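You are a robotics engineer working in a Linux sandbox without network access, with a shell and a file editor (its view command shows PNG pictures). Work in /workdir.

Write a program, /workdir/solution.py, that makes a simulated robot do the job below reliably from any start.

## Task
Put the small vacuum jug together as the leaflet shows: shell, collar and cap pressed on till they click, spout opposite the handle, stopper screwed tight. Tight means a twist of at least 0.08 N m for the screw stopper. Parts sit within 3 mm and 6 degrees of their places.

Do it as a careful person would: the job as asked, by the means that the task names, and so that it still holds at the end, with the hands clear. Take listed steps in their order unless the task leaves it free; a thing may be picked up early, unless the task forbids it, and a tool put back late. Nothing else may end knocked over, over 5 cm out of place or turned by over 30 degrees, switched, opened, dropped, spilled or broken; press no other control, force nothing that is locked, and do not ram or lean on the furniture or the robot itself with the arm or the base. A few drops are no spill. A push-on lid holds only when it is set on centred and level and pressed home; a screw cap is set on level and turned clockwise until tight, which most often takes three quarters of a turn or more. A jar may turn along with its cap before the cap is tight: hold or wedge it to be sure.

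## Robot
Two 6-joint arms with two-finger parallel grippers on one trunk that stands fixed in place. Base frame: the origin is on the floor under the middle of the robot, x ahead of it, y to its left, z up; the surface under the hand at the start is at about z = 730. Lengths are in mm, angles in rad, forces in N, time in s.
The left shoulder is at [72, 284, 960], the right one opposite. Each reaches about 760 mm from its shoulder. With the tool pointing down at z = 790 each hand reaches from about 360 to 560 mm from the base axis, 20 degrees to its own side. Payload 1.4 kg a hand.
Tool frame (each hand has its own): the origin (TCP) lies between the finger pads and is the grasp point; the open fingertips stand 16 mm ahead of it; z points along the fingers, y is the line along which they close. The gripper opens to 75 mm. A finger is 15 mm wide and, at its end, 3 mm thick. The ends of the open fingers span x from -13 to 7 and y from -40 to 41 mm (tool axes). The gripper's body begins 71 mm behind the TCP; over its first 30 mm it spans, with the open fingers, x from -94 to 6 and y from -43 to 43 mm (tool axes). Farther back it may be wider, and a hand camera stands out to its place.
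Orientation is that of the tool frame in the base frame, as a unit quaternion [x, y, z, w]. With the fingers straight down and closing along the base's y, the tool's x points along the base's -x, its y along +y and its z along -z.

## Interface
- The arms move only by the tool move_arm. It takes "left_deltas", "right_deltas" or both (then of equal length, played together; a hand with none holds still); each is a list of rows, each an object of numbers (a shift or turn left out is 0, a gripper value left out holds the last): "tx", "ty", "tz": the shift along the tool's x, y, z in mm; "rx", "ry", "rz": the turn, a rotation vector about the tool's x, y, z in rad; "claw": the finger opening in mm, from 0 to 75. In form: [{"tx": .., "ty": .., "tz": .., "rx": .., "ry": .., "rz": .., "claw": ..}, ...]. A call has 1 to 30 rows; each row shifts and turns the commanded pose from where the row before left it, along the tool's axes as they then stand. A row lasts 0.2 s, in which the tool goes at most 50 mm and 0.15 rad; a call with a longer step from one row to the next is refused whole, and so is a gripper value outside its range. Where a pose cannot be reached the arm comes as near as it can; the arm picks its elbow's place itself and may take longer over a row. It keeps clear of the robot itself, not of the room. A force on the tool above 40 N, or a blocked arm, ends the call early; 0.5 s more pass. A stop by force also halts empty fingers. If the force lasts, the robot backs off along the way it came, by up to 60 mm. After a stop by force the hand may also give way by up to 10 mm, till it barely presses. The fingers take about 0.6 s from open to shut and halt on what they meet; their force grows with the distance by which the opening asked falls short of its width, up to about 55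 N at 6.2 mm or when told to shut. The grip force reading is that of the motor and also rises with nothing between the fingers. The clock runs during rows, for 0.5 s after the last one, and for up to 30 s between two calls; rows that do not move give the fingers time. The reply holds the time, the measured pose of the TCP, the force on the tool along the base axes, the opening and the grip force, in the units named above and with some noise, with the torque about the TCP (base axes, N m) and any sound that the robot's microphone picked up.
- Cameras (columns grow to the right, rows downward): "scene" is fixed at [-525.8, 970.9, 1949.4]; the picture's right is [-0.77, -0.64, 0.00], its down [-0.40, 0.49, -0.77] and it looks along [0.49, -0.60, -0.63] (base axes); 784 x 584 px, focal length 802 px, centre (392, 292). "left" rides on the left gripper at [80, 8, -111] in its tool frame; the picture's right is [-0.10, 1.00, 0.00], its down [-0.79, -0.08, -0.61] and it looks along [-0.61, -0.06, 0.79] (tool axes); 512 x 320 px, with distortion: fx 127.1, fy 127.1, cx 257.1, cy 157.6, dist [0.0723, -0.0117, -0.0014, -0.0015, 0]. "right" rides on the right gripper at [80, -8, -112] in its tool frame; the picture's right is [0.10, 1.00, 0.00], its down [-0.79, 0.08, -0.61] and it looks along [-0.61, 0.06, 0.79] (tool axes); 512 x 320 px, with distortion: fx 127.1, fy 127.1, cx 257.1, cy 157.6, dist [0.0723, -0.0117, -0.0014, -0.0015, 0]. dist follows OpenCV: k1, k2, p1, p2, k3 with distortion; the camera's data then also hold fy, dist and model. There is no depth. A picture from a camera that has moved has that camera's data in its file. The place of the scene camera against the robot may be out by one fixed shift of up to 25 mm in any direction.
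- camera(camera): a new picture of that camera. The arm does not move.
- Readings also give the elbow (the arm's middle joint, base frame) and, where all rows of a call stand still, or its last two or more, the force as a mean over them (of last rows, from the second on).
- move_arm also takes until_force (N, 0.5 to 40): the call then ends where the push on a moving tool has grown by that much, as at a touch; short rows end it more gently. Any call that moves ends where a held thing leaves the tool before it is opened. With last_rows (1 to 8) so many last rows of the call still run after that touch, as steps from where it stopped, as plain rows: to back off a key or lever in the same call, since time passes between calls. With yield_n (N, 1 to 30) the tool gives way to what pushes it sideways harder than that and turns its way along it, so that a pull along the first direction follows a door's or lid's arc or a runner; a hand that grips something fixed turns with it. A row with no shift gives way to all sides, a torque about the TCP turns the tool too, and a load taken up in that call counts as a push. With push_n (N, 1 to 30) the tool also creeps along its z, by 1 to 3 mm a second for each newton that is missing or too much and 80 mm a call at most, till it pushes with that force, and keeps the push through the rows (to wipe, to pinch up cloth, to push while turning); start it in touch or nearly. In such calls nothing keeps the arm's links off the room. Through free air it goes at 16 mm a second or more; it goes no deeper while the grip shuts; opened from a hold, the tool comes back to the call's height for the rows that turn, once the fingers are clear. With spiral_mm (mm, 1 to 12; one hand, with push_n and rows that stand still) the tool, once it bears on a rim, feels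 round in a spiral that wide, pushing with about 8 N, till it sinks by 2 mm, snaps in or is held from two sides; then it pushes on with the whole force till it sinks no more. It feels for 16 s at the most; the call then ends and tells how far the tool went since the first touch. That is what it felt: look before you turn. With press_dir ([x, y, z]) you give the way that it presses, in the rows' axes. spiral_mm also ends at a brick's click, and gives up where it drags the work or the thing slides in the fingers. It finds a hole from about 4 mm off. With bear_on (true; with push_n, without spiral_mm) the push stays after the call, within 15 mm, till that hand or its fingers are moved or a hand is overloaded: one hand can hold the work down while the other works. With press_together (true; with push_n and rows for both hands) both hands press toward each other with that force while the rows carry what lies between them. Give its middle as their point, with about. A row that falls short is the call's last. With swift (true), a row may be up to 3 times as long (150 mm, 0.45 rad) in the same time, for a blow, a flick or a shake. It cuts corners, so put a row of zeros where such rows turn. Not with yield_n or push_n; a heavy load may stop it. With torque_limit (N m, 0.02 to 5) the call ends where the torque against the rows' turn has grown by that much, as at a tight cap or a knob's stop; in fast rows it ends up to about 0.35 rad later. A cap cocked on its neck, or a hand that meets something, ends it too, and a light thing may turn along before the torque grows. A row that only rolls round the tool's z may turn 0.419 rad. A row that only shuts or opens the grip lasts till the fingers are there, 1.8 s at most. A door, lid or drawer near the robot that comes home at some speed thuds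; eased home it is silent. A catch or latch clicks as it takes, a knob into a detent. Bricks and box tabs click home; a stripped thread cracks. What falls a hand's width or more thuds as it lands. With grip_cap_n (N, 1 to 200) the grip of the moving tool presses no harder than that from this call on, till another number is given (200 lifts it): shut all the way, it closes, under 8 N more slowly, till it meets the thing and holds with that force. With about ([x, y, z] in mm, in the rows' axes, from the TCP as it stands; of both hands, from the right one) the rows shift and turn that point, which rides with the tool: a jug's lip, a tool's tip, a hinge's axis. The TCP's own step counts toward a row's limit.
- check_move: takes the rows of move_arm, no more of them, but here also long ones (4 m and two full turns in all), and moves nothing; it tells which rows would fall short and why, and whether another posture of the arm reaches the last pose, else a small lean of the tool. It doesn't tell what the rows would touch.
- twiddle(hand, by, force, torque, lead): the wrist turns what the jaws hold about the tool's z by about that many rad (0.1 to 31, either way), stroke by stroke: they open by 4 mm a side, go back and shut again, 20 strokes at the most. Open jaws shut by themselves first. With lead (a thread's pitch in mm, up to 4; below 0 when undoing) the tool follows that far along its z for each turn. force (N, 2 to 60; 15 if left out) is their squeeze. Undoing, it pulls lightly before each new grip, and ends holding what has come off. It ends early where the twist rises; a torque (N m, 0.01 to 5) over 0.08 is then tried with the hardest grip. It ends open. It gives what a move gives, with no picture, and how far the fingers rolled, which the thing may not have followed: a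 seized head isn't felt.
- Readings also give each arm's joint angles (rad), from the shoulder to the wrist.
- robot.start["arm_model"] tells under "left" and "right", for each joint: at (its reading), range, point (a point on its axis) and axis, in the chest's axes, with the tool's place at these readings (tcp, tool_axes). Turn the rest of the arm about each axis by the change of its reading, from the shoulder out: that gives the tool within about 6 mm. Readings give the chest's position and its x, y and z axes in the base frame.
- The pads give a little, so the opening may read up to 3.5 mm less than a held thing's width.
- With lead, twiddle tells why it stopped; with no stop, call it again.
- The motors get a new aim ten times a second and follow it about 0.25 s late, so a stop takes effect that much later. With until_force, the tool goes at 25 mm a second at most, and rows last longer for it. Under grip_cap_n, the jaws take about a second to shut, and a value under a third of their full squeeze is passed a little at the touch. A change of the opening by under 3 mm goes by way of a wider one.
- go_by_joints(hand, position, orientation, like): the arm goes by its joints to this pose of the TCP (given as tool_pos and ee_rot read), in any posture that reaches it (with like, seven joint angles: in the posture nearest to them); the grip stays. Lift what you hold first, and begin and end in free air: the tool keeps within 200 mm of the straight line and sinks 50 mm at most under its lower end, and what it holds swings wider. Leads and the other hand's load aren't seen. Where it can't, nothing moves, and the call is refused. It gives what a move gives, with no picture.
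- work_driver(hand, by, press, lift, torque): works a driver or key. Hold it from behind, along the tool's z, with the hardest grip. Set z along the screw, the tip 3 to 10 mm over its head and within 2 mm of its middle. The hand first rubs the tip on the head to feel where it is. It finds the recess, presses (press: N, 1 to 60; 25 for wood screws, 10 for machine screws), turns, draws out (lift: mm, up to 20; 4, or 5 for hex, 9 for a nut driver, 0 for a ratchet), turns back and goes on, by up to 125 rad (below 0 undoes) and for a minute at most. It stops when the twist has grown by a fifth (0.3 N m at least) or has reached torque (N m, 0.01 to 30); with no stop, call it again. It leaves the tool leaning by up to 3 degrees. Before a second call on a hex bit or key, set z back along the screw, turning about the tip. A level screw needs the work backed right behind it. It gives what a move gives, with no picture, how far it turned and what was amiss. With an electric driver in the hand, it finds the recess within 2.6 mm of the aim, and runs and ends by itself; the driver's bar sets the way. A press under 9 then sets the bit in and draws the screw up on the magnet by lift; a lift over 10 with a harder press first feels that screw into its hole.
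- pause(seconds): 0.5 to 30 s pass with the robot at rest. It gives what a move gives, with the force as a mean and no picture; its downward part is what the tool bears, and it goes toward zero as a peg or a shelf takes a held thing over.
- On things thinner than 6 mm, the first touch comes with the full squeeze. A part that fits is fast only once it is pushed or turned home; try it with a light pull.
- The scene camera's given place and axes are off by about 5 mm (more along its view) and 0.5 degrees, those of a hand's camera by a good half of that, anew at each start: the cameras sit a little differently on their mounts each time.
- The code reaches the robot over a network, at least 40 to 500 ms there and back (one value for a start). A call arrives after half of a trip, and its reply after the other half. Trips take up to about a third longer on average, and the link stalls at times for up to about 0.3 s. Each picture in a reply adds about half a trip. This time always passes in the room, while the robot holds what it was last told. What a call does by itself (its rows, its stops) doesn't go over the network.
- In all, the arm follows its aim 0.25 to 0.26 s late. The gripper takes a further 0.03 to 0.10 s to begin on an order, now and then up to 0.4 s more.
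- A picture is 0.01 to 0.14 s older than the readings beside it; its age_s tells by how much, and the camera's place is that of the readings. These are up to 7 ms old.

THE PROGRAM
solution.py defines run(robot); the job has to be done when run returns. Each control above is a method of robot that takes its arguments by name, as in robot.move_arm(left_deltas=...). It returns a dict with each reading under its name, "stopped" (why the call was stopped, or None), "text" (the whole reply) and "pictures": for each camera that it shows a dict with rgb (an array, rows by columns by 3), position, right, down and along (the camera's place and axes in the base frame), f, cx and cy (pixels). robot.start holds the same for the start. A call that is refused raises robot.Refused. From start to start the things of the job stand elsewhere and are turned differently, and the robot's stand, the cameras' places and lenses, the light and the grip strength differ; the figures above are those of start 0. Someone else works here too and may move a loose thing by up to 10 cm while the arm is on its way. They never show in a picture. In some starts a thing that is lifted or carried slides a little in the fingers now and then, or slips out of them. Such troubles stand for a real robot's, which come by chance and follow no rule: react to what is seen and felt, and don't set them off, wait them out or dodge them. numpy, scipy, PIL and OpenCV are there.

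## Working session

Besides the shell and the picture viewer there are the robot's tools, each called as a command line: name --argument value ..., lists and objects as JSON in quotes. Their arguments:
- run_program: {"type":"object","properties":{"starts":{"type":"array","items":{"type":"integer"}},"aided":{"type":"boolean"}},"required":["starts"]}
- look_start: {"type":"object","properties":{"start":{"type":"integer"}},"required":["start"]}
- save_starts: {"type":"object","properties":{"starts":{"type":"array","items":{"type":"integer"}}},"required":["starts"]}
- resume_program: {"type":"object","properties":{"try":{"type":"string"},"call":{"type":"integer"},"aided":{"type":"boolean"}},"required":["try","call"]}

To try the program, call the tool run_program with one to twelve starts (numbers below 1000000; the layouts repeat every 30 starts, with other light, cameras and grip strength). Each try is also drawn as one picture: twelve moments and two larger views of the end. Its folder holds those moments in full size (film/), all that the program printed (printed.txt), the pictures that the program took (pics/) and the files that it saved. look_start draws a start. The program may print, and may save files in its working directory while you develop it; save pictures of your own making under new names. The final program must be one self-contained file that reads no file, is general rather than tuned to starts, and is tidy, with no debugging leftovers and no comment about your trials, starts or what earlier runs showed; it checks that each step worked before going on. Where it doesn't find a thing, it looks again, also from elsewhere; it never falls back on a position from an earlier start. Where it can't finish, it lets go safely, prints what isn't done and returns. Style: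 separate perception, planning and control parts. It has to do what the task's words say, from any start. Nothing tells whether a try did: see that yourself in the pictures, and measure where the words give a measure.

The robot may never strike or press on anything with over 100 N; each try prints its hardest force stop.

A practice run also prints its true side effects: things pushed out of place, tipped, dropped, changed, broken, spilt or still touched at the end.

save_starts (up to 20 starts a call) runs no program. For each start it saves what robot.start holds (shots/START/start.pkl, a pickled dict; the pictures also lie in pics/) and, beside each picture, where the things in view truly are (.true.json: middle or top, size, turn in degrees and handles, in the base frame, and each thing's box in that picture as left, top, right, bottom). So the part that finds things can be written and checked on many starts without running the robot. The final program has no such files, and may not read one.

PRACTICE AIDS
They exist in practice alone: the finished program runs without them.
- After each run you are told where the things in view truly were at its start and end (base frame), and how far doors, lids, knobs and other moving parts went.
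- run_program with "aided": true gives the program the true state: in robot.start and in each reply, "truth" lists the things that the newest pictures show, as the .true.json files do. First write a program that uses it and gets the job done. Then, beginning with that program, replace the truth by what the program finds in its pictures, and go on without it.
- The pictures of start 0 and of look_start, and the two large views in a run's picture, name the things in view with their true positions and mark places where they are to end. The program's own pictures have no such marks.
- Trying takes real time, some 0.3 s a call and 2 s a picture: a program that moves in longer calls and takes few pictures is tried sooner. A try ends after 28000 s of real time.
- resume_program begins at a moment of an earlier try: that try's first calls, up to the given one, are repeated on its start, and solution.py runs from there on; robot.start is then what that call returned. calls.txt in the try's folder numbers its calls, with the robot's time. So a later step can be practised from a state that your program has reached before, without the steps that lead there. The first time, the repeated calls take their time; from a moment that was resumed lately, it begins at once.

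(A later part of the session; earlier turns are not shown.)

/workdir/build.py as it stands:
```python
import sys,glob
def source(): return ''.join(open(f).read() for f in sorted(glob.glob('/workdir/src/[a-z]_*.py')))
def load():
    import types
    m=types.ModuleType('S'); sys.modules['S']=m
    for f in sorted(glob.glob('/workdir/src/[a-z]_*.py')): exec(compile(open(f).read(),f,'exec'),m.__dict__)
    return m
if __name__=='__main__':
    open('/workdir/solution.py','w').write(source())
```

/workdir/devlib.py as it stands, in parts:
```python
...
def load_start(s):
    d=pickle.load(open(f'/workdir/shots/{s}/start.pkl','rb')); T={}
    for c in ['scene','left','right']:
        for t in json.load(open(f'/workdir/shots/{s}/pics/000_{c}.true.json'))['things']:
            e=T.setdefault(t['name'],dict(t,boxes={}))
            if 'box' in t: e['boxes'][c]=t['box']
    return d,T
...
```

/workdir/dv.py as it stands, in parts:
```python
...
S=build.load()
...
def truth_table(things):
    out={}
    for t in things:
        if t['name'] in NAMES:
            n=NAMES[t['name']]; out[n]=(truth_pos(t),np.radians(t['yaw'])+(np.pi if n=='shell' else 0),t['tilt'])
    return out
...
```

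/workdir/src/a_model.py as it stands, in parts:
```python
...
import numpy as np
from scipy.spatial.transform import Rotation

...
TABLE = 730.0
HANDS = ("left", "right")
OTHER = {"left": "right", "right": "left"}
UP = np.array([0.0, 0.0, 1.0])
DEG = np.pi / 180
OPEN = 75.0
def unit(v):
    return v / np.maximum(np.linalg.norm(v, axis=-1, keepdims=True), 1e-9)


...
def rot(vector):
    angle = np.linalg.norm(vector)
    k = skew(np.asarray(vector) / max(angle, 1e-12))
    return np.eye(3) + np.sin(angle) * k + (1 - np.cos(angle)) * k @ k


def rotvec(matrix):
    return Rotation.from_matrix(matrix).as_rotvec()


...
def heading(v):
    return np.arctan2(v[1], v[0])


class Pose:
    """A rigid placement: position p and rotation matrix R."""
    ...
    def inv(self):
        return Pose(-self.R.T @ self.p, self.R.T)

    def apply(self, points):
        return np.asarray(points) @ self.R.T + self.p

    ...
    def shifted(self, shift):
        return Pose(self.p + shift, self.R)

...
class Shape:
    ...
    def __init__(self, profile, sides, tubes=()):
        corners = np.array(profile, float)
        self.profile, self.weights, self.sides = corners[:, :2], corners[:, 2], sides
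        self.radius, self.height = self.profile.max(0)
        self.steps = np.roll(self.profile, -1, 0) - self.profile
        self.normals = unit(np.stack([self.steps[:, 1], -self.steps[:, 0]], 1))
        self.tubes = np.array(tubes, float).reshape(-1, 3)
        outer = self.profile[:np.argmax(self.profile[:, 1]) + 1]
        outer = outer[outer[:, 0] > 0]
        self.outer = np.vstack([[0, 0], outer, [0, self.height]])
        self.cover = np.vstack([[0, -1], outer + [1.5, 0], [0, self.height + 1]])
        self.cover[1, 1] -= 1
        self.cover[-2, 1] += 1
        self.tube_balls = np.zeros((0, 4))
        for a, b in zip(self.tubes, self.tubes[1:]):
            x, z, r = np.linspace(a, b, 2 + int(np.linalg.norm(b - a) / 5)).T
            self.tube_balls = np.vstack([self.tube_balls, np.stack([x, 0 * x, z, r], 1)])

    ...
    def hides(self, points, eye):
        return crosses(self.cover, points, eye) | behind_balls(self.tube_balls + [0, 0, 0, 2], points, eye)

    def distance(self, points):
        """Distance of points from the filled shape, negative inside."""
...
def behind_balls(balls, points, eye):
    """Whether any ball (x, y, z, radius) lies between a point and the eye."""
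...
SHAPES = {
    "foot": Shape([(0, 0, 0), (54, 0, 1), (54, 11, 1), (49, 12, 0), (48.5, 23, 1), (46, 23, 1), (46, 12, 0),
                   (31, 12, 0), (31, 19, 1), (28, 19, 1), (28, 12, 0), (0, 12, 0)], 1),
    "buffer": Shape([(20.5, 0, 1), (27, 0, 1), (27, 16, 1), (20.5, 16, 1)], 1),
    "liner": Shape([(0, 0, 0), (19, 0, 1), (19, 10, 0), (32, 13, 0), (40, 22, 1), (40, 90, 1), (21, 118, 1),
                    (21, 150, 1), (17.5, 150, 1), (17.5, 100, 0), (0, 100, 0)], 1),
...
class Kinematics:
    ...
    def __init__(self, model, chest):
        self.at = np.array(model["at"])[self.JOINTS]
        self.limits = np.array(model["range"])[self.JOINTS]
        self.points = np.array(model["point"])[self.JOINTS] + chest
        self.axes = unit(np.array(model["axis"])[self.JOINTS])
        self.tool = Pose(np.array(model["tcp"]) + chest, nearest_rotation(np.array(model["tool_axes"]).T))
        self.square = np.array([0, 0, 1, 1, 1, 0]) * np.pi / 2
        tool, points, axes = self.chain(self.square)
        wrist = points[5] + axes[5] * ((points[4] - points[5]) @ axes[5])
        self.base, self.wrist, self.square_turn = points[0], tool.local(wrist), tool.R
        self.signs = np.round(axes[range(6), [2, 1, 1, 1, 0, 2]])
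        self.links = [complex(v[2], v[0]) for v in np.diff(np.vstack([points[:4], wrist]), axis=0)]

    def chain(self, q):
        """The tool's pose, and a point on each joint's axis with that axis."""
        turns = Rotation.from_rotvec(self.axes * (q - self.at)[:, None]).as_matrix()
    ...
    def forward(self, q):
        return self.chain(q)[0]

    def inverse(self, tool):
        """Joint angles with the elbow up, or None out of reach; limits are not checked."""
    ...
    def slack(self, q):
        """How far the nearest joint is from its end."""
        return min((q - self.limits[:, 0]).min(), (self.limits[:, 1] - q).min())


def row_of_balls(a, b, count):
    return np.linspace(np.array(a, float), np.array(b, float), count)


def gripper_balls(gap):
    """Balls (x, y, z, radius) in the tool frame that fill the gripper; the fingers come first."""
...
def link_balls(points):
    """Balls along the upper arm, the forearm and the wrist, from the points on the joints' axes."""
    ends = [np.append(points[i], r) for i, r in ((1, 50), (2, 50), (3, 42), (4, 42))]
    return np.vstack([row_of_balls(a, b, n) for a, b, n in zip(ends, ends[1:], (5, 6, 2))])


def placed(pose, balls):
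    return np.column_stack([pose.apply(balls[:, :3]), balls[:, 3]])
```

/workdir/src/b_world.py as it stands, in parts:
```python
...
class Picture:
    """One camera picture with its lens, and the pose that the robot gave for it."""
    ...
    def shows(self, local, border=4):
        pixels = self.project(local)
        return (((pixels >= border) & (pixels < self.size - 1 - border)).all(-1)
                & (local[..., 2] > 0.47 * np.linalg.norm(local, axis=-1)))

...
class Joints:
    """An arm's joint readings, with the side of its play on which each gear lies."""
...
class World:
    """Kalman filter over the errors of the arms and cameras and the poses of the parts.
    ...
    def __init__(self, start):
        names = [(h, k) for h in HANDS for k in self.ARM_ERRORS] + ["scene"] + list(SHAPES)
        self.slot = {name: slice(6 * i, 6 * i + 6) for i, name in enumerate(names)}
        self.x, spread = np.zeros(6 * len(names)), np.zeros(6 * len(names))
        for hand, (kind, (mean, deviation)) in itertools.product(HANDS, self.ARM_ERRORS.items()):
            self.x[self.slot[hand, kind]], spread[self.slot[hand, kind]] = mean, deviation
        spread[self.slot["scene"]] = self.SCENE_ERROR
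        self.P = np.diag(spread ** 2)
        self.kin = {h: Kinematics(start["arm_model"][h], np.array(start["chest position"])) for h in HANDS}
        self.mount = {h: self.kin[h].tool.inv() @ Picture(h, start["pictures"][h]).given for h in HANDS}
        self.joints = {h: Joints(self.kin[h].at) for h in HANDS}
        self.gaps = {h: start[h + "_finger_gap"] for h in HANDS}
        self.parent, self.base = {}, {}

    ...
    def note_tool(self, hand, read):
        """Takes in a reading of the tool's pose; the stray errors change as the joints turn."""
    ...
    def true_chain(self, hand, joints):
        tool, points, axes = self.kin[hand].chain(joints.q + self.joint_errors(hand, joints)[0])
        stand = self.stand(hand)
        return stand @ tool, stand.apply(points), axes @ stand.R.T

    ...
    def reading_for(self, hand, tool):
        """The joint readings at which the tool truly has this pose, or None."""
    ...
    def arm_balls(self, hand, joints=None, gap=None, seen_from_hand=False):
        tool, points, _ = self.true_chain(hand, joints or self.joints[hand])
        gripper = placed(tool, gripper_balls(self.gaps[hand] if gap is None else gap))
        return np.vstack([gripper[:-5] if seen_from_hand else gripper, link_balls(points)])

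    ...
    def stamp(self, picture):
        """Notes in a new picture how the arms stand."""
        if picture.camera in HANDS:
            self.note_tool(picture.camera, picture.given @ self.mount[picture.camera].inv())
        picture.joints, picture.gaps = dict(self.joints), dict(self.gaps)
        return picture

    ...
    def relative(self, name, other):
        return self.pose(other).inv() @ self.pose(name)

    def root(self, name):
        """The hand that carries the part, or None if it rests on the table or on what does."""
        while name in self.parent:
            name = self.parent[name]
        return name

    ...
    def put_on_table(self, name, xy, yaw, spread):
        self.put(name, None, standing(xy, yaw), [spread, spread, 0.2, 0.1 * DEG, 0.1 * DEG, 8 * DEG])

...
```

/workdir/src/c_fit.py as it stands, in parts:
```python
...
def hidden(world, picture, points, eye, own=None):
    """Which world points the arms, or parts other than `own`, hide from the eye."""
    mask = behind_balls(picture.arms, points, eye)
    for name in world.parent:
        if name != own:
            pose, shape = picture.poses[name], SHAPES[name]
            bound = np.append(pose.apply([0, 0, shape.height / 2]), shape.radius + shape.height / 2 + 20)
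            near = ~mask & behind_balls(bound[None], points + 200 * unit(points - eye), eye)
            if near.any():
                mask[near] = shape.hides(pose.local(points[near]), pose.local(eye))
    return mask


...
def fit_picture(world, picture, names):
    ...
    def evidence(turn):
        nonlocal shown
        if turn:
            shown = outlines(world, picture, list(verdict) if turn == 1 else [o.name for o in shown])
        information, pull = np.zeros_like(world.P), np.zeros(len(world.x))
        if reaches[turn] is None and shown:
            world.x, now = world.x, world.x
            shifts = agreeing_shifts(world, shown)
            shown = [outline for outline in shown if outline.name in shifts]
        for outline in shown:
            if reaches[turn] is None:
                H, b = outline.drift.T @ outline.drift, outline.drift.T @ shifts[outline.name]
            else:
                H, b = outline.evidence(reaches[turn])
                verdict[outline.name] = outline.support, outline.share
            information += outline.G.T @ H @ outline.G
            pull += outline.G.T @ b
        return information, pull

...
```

View /workdir/v/a.png

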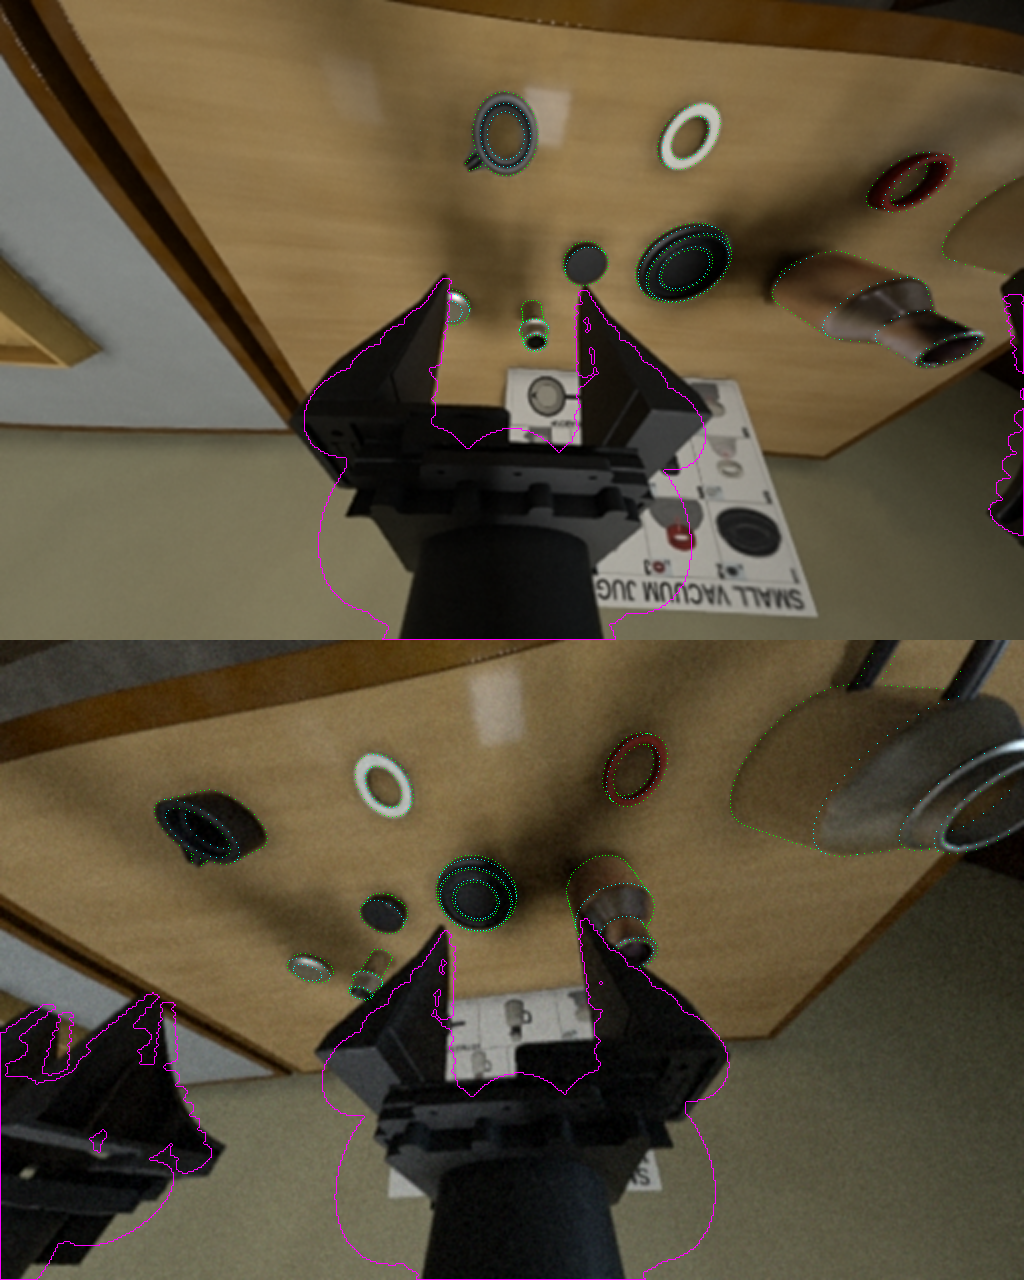

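```bash
cd /workdir; df -h . | tail -1; cat > src/e_plan.py <<'EOF'


# ======================================================================================
# Planning
# ======================================================================================

PINCH = np.array([-1.0, 0.0, 9.0])
TRUNK = np.vstack([row_of_balls((0, 0, 800, 65), (0, 0, 1500, 65), 12),
                   row_of_balls((40, -400, 830, 85), (40, 400, 830, 85), 14)])


def tool_turn(azimuth, pitch):
    """Fingers down and leaning by `pitch` toward `azimuth`, closing level and across it."""
    return rot(UP * azimuth) @ rot([0, -pitch, 0]) @ np.diag([-1.0, 1.0, -1.0])


def pinching(point, azimuth, pitch):
    turn = tool_turn(azimuth, pitch)
    return Pose(point - turn @ PINCH, turn)


def reachable(world, hand, tool, slack=2.5 * DEG):
    """The joint readings for a pose, if it leaves the joints some room."""
    q = world.reading_for(hand, tool)
    return q if q is not None and world.kin[hand].slack(q) > slack and q[2] < world.kin[hand].stretched - 3 * slack else None


def ball_gap(a, b):
    return (cdist(a[:, :3], b[:, :3]) - a[:, 3:] - b[:, 3]).min() if len(a) and len(b) else np.inf


class Room:
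    """What one arm, with its load, has to keep clear of."""

    def __init__(self, world, hand, gap=None, other=True):
        self.world, self.hand = world, hand
        self.gripper = gripper_balls(world.gaps[hand] if gap is None else gap)
        self.things = {name: world.pose(name) for name in world.parent if world.root(name) != hand}
        self.load = np.vstack([np.zeros((0, 4))] + [placed(world.relative(name, hand), SHAPES[name].balls())
                                                    for name in world.parent if world.root(name) == hand])
        self.other = world.arm_balls(OTHER[hand]) if other else np.zeros((0, 4))

    def clearance(self, q, touching=None):
        """The least gap round the arm. Fingers and load may meet the table and the parts in `touching`."""
        tool, points, _ = self.world.true_chain(self.hand, Joints(q))
        balls = np.vstack([placed(tool, np.vstack([self.load, self.gripper])), link_balls(points)])
        body = len(self.load) + FINGER_BALLS
        firm = balls if touching is None else balls[body:]
        least = min((firm[:, 2] - firm[:, 3]).min() - TABLE, ball_gap(balls, self.other) - 10,
                    ball_gap(balls[:-LINK_BALLS], TRUNK), ball_gap(balls, self.world.obstacles))
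        for name, pose in self.things.items():
            some, shape = firm if name in (touching or ()) else balls, SHAPES[name]
            local = pose.local(some[:, :3])
            near = np.linalg.norm(local - UP * shape.height / 2, axis=1) - some[:, 3] < shape.bound + min(least, 60)
            if near.any():
                least = min(least, (shape.distance(local[near]) - some[near, 3]).min())
        return least

    def raised(self, q, height):
        """The posture with the tool so much higher; it leans where the wrist's range ends."""
        kin = self.world.kin[self.hand]
        tool = kin.forward(q).shifted(UP * height)
        inward = unit((kin.base - tool.p) * [1, 1, 0])
        for shift in range(0, 200, 20):
            high = kin.inverse(tool.shifted(inward * shift))
            if high is not None and high[2] < kin.stretched - 10 * DEG:
                return np.clip(high, kin.limits[:, 0] + 3 * DEG, kin.limits[:, 1] - 3 * DEG)
        return q

    def path(self, goal, margin=22):
        """Postures to pass on a free way from here to the goal, as low as can be; None if none is found."""
        start = self.world.joints[self.hand].q
        ends = [(q, self.clearance(q) - 1.5) for q in (start, goal)]

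        def free(a, b):
            count = 2 + int(sweep(a, b) / 18)
            return all(self.clearance(q) >= min(margin, *(gap + 0.15 * sweep(q, end) for end, gap in ends))
                       for q in np.linspace(a, b, count)[np.argsort(np.arange(count) * 0.618 % 1)])

        rise = self.world.tool(self.hand, Joints(goal)).p[2] - self.world.tool(self.hand).p[2]
        tries = [[]] + [[self.raised(start, h + max(rise, 0)), self.raised(goal, h + max(-rise, 0))]
                        for h in (0, 25, 50, 90, 130, 180, 240, 300)]
        dice = np.random.default_rng(0)
        for _ in range(120):
            a, b = (self.raised(q, dice.uniform(0, 250)) for q in (start, goal))
            via = self.raised((a + b) / 2 + dice.normal(0, [0.4, 0.4, 0.4, 0.2, 0.2, 0.2]), 0)
            tries.append([a, via, b])
        for vias in tries:
            way = [start] + vias + [goal]
            if all(self.clearance(q) > min(ends[0][1], ends[1][1], margin) for q in vias) and all(map(free, way, way[1:])):
                return way[1:]
        return None


def sweep(a, b):
    """About how far the hand goes between two postures."""
    return np.linalg.norm((a - b) * [480, 480, 350, 250, 200, 130])


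def parked(world, hand):
    """A posture that is high, drawn back and turned to the arm's own side."""
    side = np.sign(world.kin[hand].base[1])
    return np.array([-0.9 * side, -0.35, 1.3, 0.9, np.pi / 2, 0.0])


def viewpoint(world, hand, points, across=None, keep_off=np.zeros((0, 4)), distance=150, elevation=20 * DEG):
    """A free posture from which the hand's camera sees the points from near by, or None.

    The view is best at right angles to `across`; the arm stays away from the balls `keep_off`.
    """
    room, mount, kin = Room(world, hand), world.mount[hand], world.kin[hand]
    room.other = np.vstack([room.other, keep_off])
    middle, dice, count = points.mean(0), np.random.default_rng(1), 1500
    azimuth = heading(kin.base - middle) + dice.uniform(-2.0, 2.0, count)
    height = np.clip(elevation + dice.normal(0, 14 * DEG, count), 2 * DEG, 70 * DEG)
    far = distance * np.exp(np.abs(dice.normal(0, 0.5, count)))
    ways = np.stack([np.cos(azimuth) * np.cos(height), np.sin(azimuth) * np.cos(height), np.sin(height)], 1)
    costs = 2 * np.log(far / distance) + ((height - elevation) / (25 * DEG)) ** 2
    if across is not None:
        costs += 1.5 * (unit(ways[:, :2]) @ unit(across[:2])) ** 2
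    best = (np.inf, None)
    for k in np.argsort(costs):
        if costs[k] > best[0]:
            break
        for _ in range(4):
            sight = unit(mount.R @ [dice.uniform(-0.9, 0.9), dice.uniform(-0.65, -0.25), 1])
            normal = np.cross(sight, -ways[k])
            turn = rot(ways[k] * dice.uniform(-np.pi, np.pi)) @ rot(unit(normal) * np.arccos(-sight @ ways[k]))
            eye = middle + ways[k] * far[k]
            tool = Pose(eye - turn @ mount.p, turn)
            rough = kin.inverse(tool)
            if rough is None or kin.slack(rough) < 0 or (q := reachable(world, hand, tool, 5 * DEG)) is None:
                continue
            cost = costs[k] + sweep(q, world.joints[hand].q) / 1500
            if cost < best[0] and room.clearance(q) > 25:
                view = (tool @ mount).local(points)
                blocked = behind_balls(np.vstack([placed(tool, room.gripper[:-5]), room.other]), points, eye)
                cost += 3 * np.mean(blocked | ~world.lens[hand].shows(view, 12)) + 2 * np.mean(screened(room, middle, eye))
                best = min(best, (cost, q), key=lambda b: b[0])
    return best[1]


def screened(room, point, eye):
    """Whether parts that stand apart from a point hide its surroundings from the eye."""
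    points = point + 25 * np.vstack([np.eye(3), -np.eye(3)])
    mask = np.zeros(len(points), bool)
    for name, pose in room.things.items():
        if np.linalg.norm((pose.p - point)[:2]) > 30:
            mask |= SHAPES[name].hides(pose.local(points), pose.local(eye))
    return mask
EOF
cat > src/f_control.py <<'EOF'


# ======================================================================================
# Control
# ======================================================================================

class Trouble(Exception):
    """A step did not work; the job looks again and tries anew."""


class Arms:
    """Moves the arms by their joints. The aim leads each joint by what friction and load hold back."""

    FRICTION = np.array([0.4, 1.1, 0.75, 0.7, 0.75, 0.65]) * DEG
    STIFFNESS = np.array([80, 80, 80, 10, 10, 10]) * 1000.0

    def __init__(self, robot, world):
        self.robot, self.world = robot, world
        self.aim = {hand: world.kin[hand].at.copy() for hand in HANDS}
        self.load = {hand: np.zeros(6) for hand in HANDS}
        self.reply, self.heard = robot.start, []

    def take(self, reply):
        self.reply = reply
        self.heard += [word for word in ("click", "thud", "crack") if word in reply["text"].lower()]
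        for hand in HANDS:
            self.world.note_tool(hand, Pose(reply[hand + "_tool_pos"], Rotation.from_quat(reply[hand + "_ee_rot"]).as_matrix()))
            self.world.gaps[hand] = reply[hand + "_finger_gap"]
        return reply

    def read(self, hand):
        return self.world.joints[hand].q

    def picture(self, camera):
        return self.world.stamp(Picture(camera, self.robot.camera(camera=camera)["pictures"][camera]))

    def play(self, hand, aims, claws=None, **options):
        """Sends one row for each aim, or more where the step is too long for a row."""
        kin, rows = self.world.kin[hand], []
        pose = kin.forward(self.aim[hand])
        for aim, claw in zip(aims, claws or [None] * len(aims)):
            step = pose.inv() @ kin.forward(aim)
            count = 1 + int(max(np.linalg.norm(step.p) / 42, np.linalg.norm(rotvec(step.R)) / 0.13))
            for q in np.linspace(self.aim[hand], aim, count + 1)[1:]:
                step, pose = pose.inv() @ kin.forward(q), kin.forward(q)
                rows.append(dict(zip(("tx", "ty", "tz", "rx", "ry", "rz"), np.r_[step.p, rotvec(step.R)].tolist())))
                if claw is not None:
                    rows[-1]["claw"] = float(np.clip(claw, 0, OPEN))
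            self.aim[hand] = np.array(aim)
        for first in range(0, len(rows), 30):
            reply = self.take(self.robot.move_arm(**{hand + "_deltas": rows[first:first + 30]}, **options))
            if reply["stopped"] or "out of reach" in reply["text"]:
                self.take_over(hand)
                return False
        return True

    def take_over(self, hand):
        """After a stop the robot's aim is its own: sets it to where the arm stands."""
        self.aim[hand] = self.within(hand, self.read(hand) + self.load[hand])
        pose = self.world.kin[hand].forward(self.aim[hand])
        self.take(self.robot.go_by_joints(hand=hand, position=pose.p.tolist(),
                                          orientation=Rotation.from_matrix(pose.R).as_quat().tolist()))

    def within(self, hand, q):
        kin = self.world.kin[hand]
        return np.clip(q, kin.limits[:, 0] + 0.004, np.minimum(kin.limits[:, 1], [9, 9, kin.stretched - 0.03, 9, 9, 9]) - 0.004)

    def follow(self, hand, way, pace=30, learn=True, **options):
        """Goes through postures at `pace` mm a row."""
        points = [self.read(hand)]
        for q in way:
            points += list(np.linspace(points[-1], q, 2 + int(sweep(points[-1], q) / pace))[1:])
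            if pace > 12 and q is not way[-1]:
                points.append(q)
        aims, side = [], np.clip((self.aim[hand] - points[0] - self.load[hand]) / self.FRICTION, -1, 1)
        for before, q in zip(points, points[1:]):
            side = np.clip(side + (q - before) / (0.08 * DEG), -1, 1)
            aims.append(self.within(hand, q + self.load[hand] + 0.85 * side * self.FRICTION))
        done = self.play(hand, aims + aims[-1:], **options)
        if done and learn:
            moving = (np.abs(side) == 1) & (np.abs(points[-1] - points[max(-4, -len(points))]) > 0.4 * DEG)
            self.load[hand] += 0.7 * moving * (self.aim[hand] - self.read(hand) - side * self.FRICTION - self.load[hand])
        return done

    def travel(self, hand, goal):
        way = Room(self.world, hand).path(goal)
        if way is None:
            raise Trouble("no free way for the %s arm" % hand)
        if not self.follow(hand, way):
            raise Trouble("the %s arm was stopped on its way" % hand)

    def posture(self, hand, tool):
        q = self.world.reading_for(hand, tool)
        if q is None or self.world.kin[hand].slack(q) < 0:
            raise Trouble("a pose is out of the %s arm's reach" % hand)
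        return q

    def line(self, hand, tool, pace=8, **options):
        """Takes the tool straight to a pose."""
        start = self.world.tool(hand)
        turn = rotvec(tool.R @ start.R.T)
        count = 1 + int((np.linalg.norm(tool.p - start.p) + 200 * np.linalg.norm(turn)) / pace)
        way = [self.posture(hand, Pose(start.p + s * (tool.p - start.p), rot(s * turn) @ start.R))
               for s in np.arange(1, count + 1) / count]
        return self.follow(hand, way, 12, **options)

    def settle(self, hand, tool, point=PINCH, within=0.4, rounds=7):
        """Nudges the joints till the point (in the tool's frame) is where the pose has it."""
        for _ in range(rounds):
            now, read = self.world.tool(hand), self.read(hand)
            miss = np.linalg.norm((now.apply(point) - tool.apply(point)) * [1, 1, 0.5])
            if miss < within and np.linalg.norm(rotvec(now.R @ tool.R.T)) < 0.4 * DEG:
                return True
            error = self.posture(hand, tool) - read
            way = np.sign(error) * (np.abs(error) > np.array([1, 1, 1.3, 2.5, 2.5, 8]) * 0.06 * DEG * within)
            lead = way * (self.aim[hand] - read - self.load[hand])
            lead = np.maximum(lead, 0.8 * self.FRICTION) + np.maximum(np.abs(error), 0.06 * DEG)
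            aim = self.within(hand, np.where(way != 0, read + self.load[hand] + way * lead, self.aim[hand]))
            self.play(hand, [aim, aim])
        return False

    def relax(self, hand):
        """Takes the strain out of the joints."""
        aim = self.within(hand, self.read(hand) + self.load[hand])
        self.play(hand, list(np.linspace(self.aim[hand], aim, 4)[1:]))

    def strain(self, hand, point, force, torque=np.zeros(3)):
        """The lead of the aim at which the arm bears on a point with a force (N) and a torque (N mm)."""
        _, points, axes = self.world.true_chain(hand, self.world.joints[hand])
        return (np.cross(axes, point - points) @ force + axes @ torque) / self.STIFFNESS

    def fingers(self, hand, gap, force=200):
        self.play(hand, [self.aim[hand]] * 3, [gap] * 3, grip_cap_n=force)
        return self.world.gaps[hand]
EOF
python - <<'EOF'
s=open('/workdir/src/a_model.py').read()
s=s.replace("from scipy.spatial.transform","from scipy.spatial.distance import cdist\nfrom scipy.spatial.transform")
s=s.replace("""        self.tube_balls = np.zeros((0, 4))
""","""        self.bound = np.hypot(max([self.radius] + list(self.tubes[:, 0] + self.tubes[:, 2])), self.height / 2)
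        self.tube_balls = np.zeros((0, 4))
""")
s=s.replace("""axis=0)]

    def chain""","""axis=0)]
        self.stretched = self.square[2] + self.signs[2] * np.angle(self.links[1] / self.links[2])

    def chain""")
s=s.replace("""def placed(pose""","""FINGER_BALLS, LINK_BALLS = 54, 13


def placed(pose""")
open('/workdir/src/a_model.py','w').write(s)
s=open('/workdir/src/b_world.py').read()
s=s.replace("""        self.mount = {h: self.kin[h].tool.inv() @ Picture(h, start["pictures"][h]).given for h in HANDS}
""","""        self.lens = {h: Picture(h, start["pictures"][h]) for h in HANDS}
        self.mount = {h: self.kin[h].tool.inv() @ self.lens[h].given for h in HANDS}
""")
s=s.replace("self.parent, self.base = {}, {}","self.parent, self.base, self.obstacles = {}, {}, np.zeros((0, 4))")
open('/workdir/src/b_world.py','w').write(s)
s=open('/workdir/src/c_fit.py').read()
s=s.replace("shape.radius + shape.height / 2 + 20)","shape.bound + 3)")
s=s.replace("            world.x, now = world.x, world.x\n","")
open('/workdir/src/c_fit.py','w').write(s)
EOF
cat > t2.py <<'EOF'
from dv import *
import time
for s in range(30):
    d,T=load_start(s); W=S.World(d); TT=truth_table(T.values())
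    f=TT['foot'][0]
    print(s,'foot',f[:2],'rL %.0f rR %.0f'%tuple(np.linalg.norm((f-W.kin[h].base)[:2]) for h in S.HANDS),' '.join('%s %s%.0f'%(n[:3],*min((('L',np.linalg.norm((p-W.kin['left'].base)[:2])),('R',np.linalg.norm((p-W.kin['right'].base)[:2]))),key=lambda x:x[1])) for n,(p,y,t) in TT.items() if n!='foot'),'minx %.0f'%min(p[0] for p,y,t in TT.values()))
k=W.kin['left']; print(k.stretched,k.signs,k.links,len(S.gripper_balls(75)))
for h in S.HANDS: print(W.tool(h,S.Joints(S.parked(W,h))).p)
for n,(p,y,t) in TT.items(): W.put_on_table(n,p[:2],y,5)
t=time.time(); r=S.Room(W,'left'); print(r.clearance(S.parked(W,'left')),r.path(S.parked(W,'left')),time.time()-t)
t=time.time(); q=S.viewpoint(W,'left',np.array([[400,0,900.]])+25*np.vstack([np.eye(3),-np.eye(3)])); print(q,(W.tool('left',S.Joints(q))@W.mount['left']).p,time.time()-t)
EOF
python t2.py
```

```text
/dev/vda        252G  1.7G   80G   3% /
0 foot [389. -37.] rL 471 rR 421 buf R251 lin L268 sea R317 inf R165 she L290 col R424 sto R318 cap R280 minx 217
1 foot [325.  44.] rL 369 rR 434 buf L441 lin L516 sea L258 inf R446 she L310 col R214 sto R401 cap R365 minx 266
2 foot [317.  11.] rL 387 rR 403 buf L391 lin L371 sea R217 inf R552 she L264 col R326 sto R478 cap R313 minx 277
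3 foot [440. 105.] rL 427 rR 555 buf L259 lin L456 sea R422 inf R554 she L250 col L380 sto R358 cap R482 minx 283
4 foot [365.  57.] rL 390 rR 470 buf L644 lin L484 sea L555 inf R534 she L350 col L584 sto R307 cap R339 minx 323
5 foot [398. 201.] rL 352 rR 604 buf R346 lin L520 sea L590 inf R437 she L483 col R576 sto R511 cap R423 minx 383
6 foot [609. -18.] rL 634 rR 617 buf L577 lin L457 sea R376 inf R401 she L416 col L354 sto R710 cap R404 minx 367
7 foot [362. -22.] rL 441 rR 410 buf R346 lin L413 sea R426 inf R306 she L309 col R505 sto R187 cap R509 minx 246
8 foot [535.  34.] rL 544 rR 581 buf L408 lin L434 sea R499 inf R428 she L457 col R371 sto R391 cap R347 minx 354
9 foot [396.  89.] rL 397 rR 514 buf L419 lin L495 sea R410 inf R292 she L264 col R500 sto R424 cap R336 minx 304
10 foot [495. 120.] rL 471 rR 605 buf L298 lin L415 sea R420 inf R391 she L542 col R558 sto L371 cap R509 minx 330
11 foot [485. 249.] rL 428 rR 694 buf L234 lin L274 sea L262 inf R449 she L401 col R315 sto L505 cap L348 minx 259
12 foot [247. 241.] rL 196 rR 573 buf L454 lin L435 sea L361 inf R235 she L320 col R310 sto R485 cap L367 minx 247
13 foot [449. 148.] rL 418 rR 593 buf L237 lin L534 sea R552 inf L309 she L377 col R453 sto R428 cap R294 minx 288
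14 foot [477.   4.] rL 512 rR 516 buf L311 lin R644 sea R330 inf R407 she L516 col R484 sto R413 cap R669 minx 352
15 foot [450.  54.] rL 461 rR 527 buf L310 lin R446 sea R572 inf R310 she L460 col R325 sto R359 cap R304 minx 347
16 foot [357.  55.] rL 385 rR 463 buf L264 lin L507 sea L314 inf L472 she L302 col R368 sto L335 cap R538 minx 234
17 foot [378.  50.] rL 404 rR 473 buf R343 lin L513 sea R468 inf R413 she L398 col R296 sto L530 cap R288 minx 313
18 foot [521. 191.] rL 474 rR 673 buf L364 lin R556 sea R637 inf R448 she L414 col R404 sto R551 cap R436 minx 333
19 foot [442. 251.] rL 385 rR 670 buf L522 lin L285 sea R328 inf R593 she L567 col R510 sto R427 cap R406 minx 308
20 foot [364. 128.] rL 349 rR 525 buf L511 lin L281 sea R306 inf R469 she L413 col R572 sto R450 cap R530 minx 338
21 foot [353.  71.] rL 372 rR 473 buf L298 lin L323 sea L164 inf L432 she L472 col L505 sto R361 cap R337 minx 219
22 foot [ 656. -193.] rL 774 rR 606 buf R640 lin L524 sea R472 inf R474 she L411 col R512 sto R346 cap R362 minx 391
23 foot [350. -53.] rL 457 rR 381 buf L326 lin R550 sea R326 inf R213 she L576 col R634 sto R487 cap R360 minx 272
24 foot [331. 263.] rL 274 rR 625 buf L451 lin L513 sea L357 inf L373 she L431 col R533 sto R450 cap R264 minx 295
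25 foot [397.  23.] rL 436 rR 467 buf L248 lin L361 sea R333 inf R446 she L266 col R230 sto R390 cap R430 minx 264
26 foot [509. 288.] rL 449 rR 740 buf L319 lin L419 sea L358 inf R671 she L424 col L537 sto R369 cap R436 minx 337
27 foot [325.  32.] rL 377 rR 425 buf L304 lin L332 sea R300 inf R498 she L295 col L496 sto L437 cap R190 minx 248
28 foot [338. -17.] rL 422 rR 397 buf L303 lin L493 sea R376 inf R527 she L488 col R272 sto R424 cap R558 minx 292
29 foot [682.  13.] rL 685 rR 696 buf L546 lin L541 sea R521 inf R356 she L403 col R480 sto R441 cap R496 minx 407
0.2401605582342441 [-1.  1.  1.  1.  1.  1.] [(40.89999999999998+19.972229093847837j), (264.04515132136225+0.07987249034847821j), (59.90637965152564+244.9494753587299j), (-74.00252420434481-0.024093553718387284j)] 71
[ 253.67  544.23 1286.05]
[ 253.7   -55.79 1285.98]
180.0 [array([-0.9 , -0.35,  1.3 ,  0.9 ,  1.57,  0.  ])] 0.2806816101074219Traceback (most recent call last):
  File "/workdir/t2.py", line 11, in <module>
    t=time.time(); q=S.viewpoint(W,'left',np.array([[400,0,900.]])+25*np.vstack([np.eye(3),-np.eye(3)])); print(q,(W.tool('left',S.Joints(q))@W.mount['left']).p,time.time()-t)
                                                                                                                   ~~~~~~^^^^^^^^^^^^^^^^^^^^
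  File "/workdir/src/b_world.py", line 118, in tool
    return self.true_chain(hand, joints or self.joints[hand])[0]
           ~~~~~~~~~~~~~~~^^^^^^^^^^^^^^^^^^^^^^^^^^^^^^^^^^^
  File "/workdir/src/b_world.py", line 113, in true_chain
    tool, points, axes = self.kin[hand].chain(joints.q + self.joint_errors(hand, joints)[0])
                                                         ~~~~~~~~~~~~~~~~~^^^^^^^^^^^^^^
  File "/workdir/src/b_world.py", line 105, in joint_errors
    factors = {"zero": np.ones(6), "sag": self.weight_torques(hand, joints.q), "play": joints.play, "stray": np.ones(6)}
                                          ~~~~~~~~~~~~~~~~~~~^^^^^^^^^^^^^^^^
  File "/workdir/src/b_world.py", line 97, in weight_torques
    tool, points, axes = self.kin[hand].chain(q)
                         ~~~~~~~~~~~~~~~~~~~~^^^
  File "/workdir/src/a_model.py", line 257, in chain
    turns = Rotation.from_rotvec(self.axes * (q - self.at)[:, None]).as_matrix()
                                              ~~^~~~~~~~~
TypeError: unsupported operand type(s) for -: 'NoneType' and 'float'
```

```bash
cd /workdir; python - <<'EOF'
s=open('/workdir/src/a_model.py').read()
s=s.replace("""        self.stretched = self.square[2] + self.signs[2] * np.angle(self.links[1] / self.links[2])
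""","""        straight = self.square[2] + np.angle(self.links[1] / self.links[2])
        self.limits[2, 0] = straight + 5 * DEG
""")
s=s.replace("FINGER_BALLS, LINK_BALLS = 54, 13","FINGER_BALLS, LINK_BALLS = 54, 13")
open('/workdir/src/a_model.py','w').write(s)
s=open('/workdir/src/e_plan.py').read()
s=s.replace(" and q[2] < world.kin[hand].stretched - 3 * slack else"," else")
s=s.replace("high[2] < kin.stretched - 10 * DEG","high[2] > kin.limits[2, 0] + 5 * DEG")
s=s.replace("""    side = np.sign(world.kin[hand].base[1])
    return np.array([-0.9 * side, -0.35, 1.3, 0.9, np.pi / 2, 0.0])""","""    kin = world.kin[hand]
    return np.array([0.7 * np.sign(kin.base[1]) * kin.signs[0], -0.25, 1.6, 1.2, np.pi / 2, 0.0])""")
open('/workdir/src/e_plan.py','w').write(s)
s=open('/workdir/src/f_control.py').read()
s=s.replace("np.minimum(kin.limits[:, 1], [9, 9, kin.stretched - 0.03, 9, 9, 9]) - 0.004","kin.limits[:, 1] - 0.004")
open('/workdir/src/f_control.py','w').write(s)
EOF
python t2.py | tail -6; python - <<'EOF'
import sys; sys.path.insert(0,'/workdir')
from dv import *
d,T=load_start(0); W=S.World(d); print(W.kin['right'].signs, W.kin['right'].limits)
for h in S.HANDS:
  for pitch in (0,10,20,30,40,50):
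    out=[]
    for z in (745,880,960,1040):
        ok=[r for r in range(100,800,10) if S.reachable(W,h,S.pinching(np.r_[W.kin[h].base[:2]+[r,0],z],0,pitch*S.DEG),4*S.DEG) is not None]
        out.append((z,ok[0],ok[-1]) if ok else None)
    if h=='left': print(pitch,out)
EOF
```

```text
24 foot [331. 263.] rL 274 rR 625 buf L451 lin L513 sea L357 inf L373 she L431 col R533 sto R450 cap R264 minx 295
25 foot [397.  23.] rL 436 rR 467 buf L248 lin L361 sea R333 inf R446 she L266 col R230 sto R390 cap R430 minx 264
26 foot [509. 288.] rL 449 rR 740 buf L319 lin L419 sea L358 inf R671 she L424 col L537 sto R369 cap R436 minx 337
27 foot [325.  32.] rL 377 rR 425 buf L304 lin L332 sea R300 inf R498 she L295 col L496 sto L437 cap R190 minx 248
28 foot [338. -17.] rL 422 rR 397 buf L303 lin L493 sea R376 inf R527 she L488 col R272 sto R424 cap R558 minx 292
29 foot [682.  13.] rL 685 rR 696 buf L546 lin L541 sea R521 inf R356 she L403 col R480 sto R441 cap R496 minx 407
[ 1.  1.  1.  1. -1. -1.] [[-2.58  3.02]
 [-1.54  2.06]
 [ 0.33  3.05]
 [-1.54  1.54]
 [ 0.03  3.11]
 [-2.06  2.06]]
0 [(745, 100, 490), (880, 100, 450), (960, 100, 380), None]
10 [(745, 120, 530), (880, 100, 500), (960, 100, 450), (1040, 200, 320)]
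20 [(745, 170, 570), (880, 100, 550), (960, 100, 510), (1040, 130, 440)]
30 [(745, 210, 620), (880, 100, 590), (960, 100, 560), (1040, 100, 510)]
40 [(745, 250, 660), (880, 120, 640), (960, 100, 610), (1040, 100, 560)]
50 [(745, 290, 690), (880, 160, 680), (960, 120, 660), (1040, 110, 610)]Traceback (most recent call last):
  File "/workdir/t2.py", line 7, in <module>
    k=W.kin['left']; print(k.stretched,k.signs,k.links,len(S.gripper_balls(75)))
                           ^^^^^^^^^^^
AttributeError: 'Kinematics' object has no attribute 'stretched'
```

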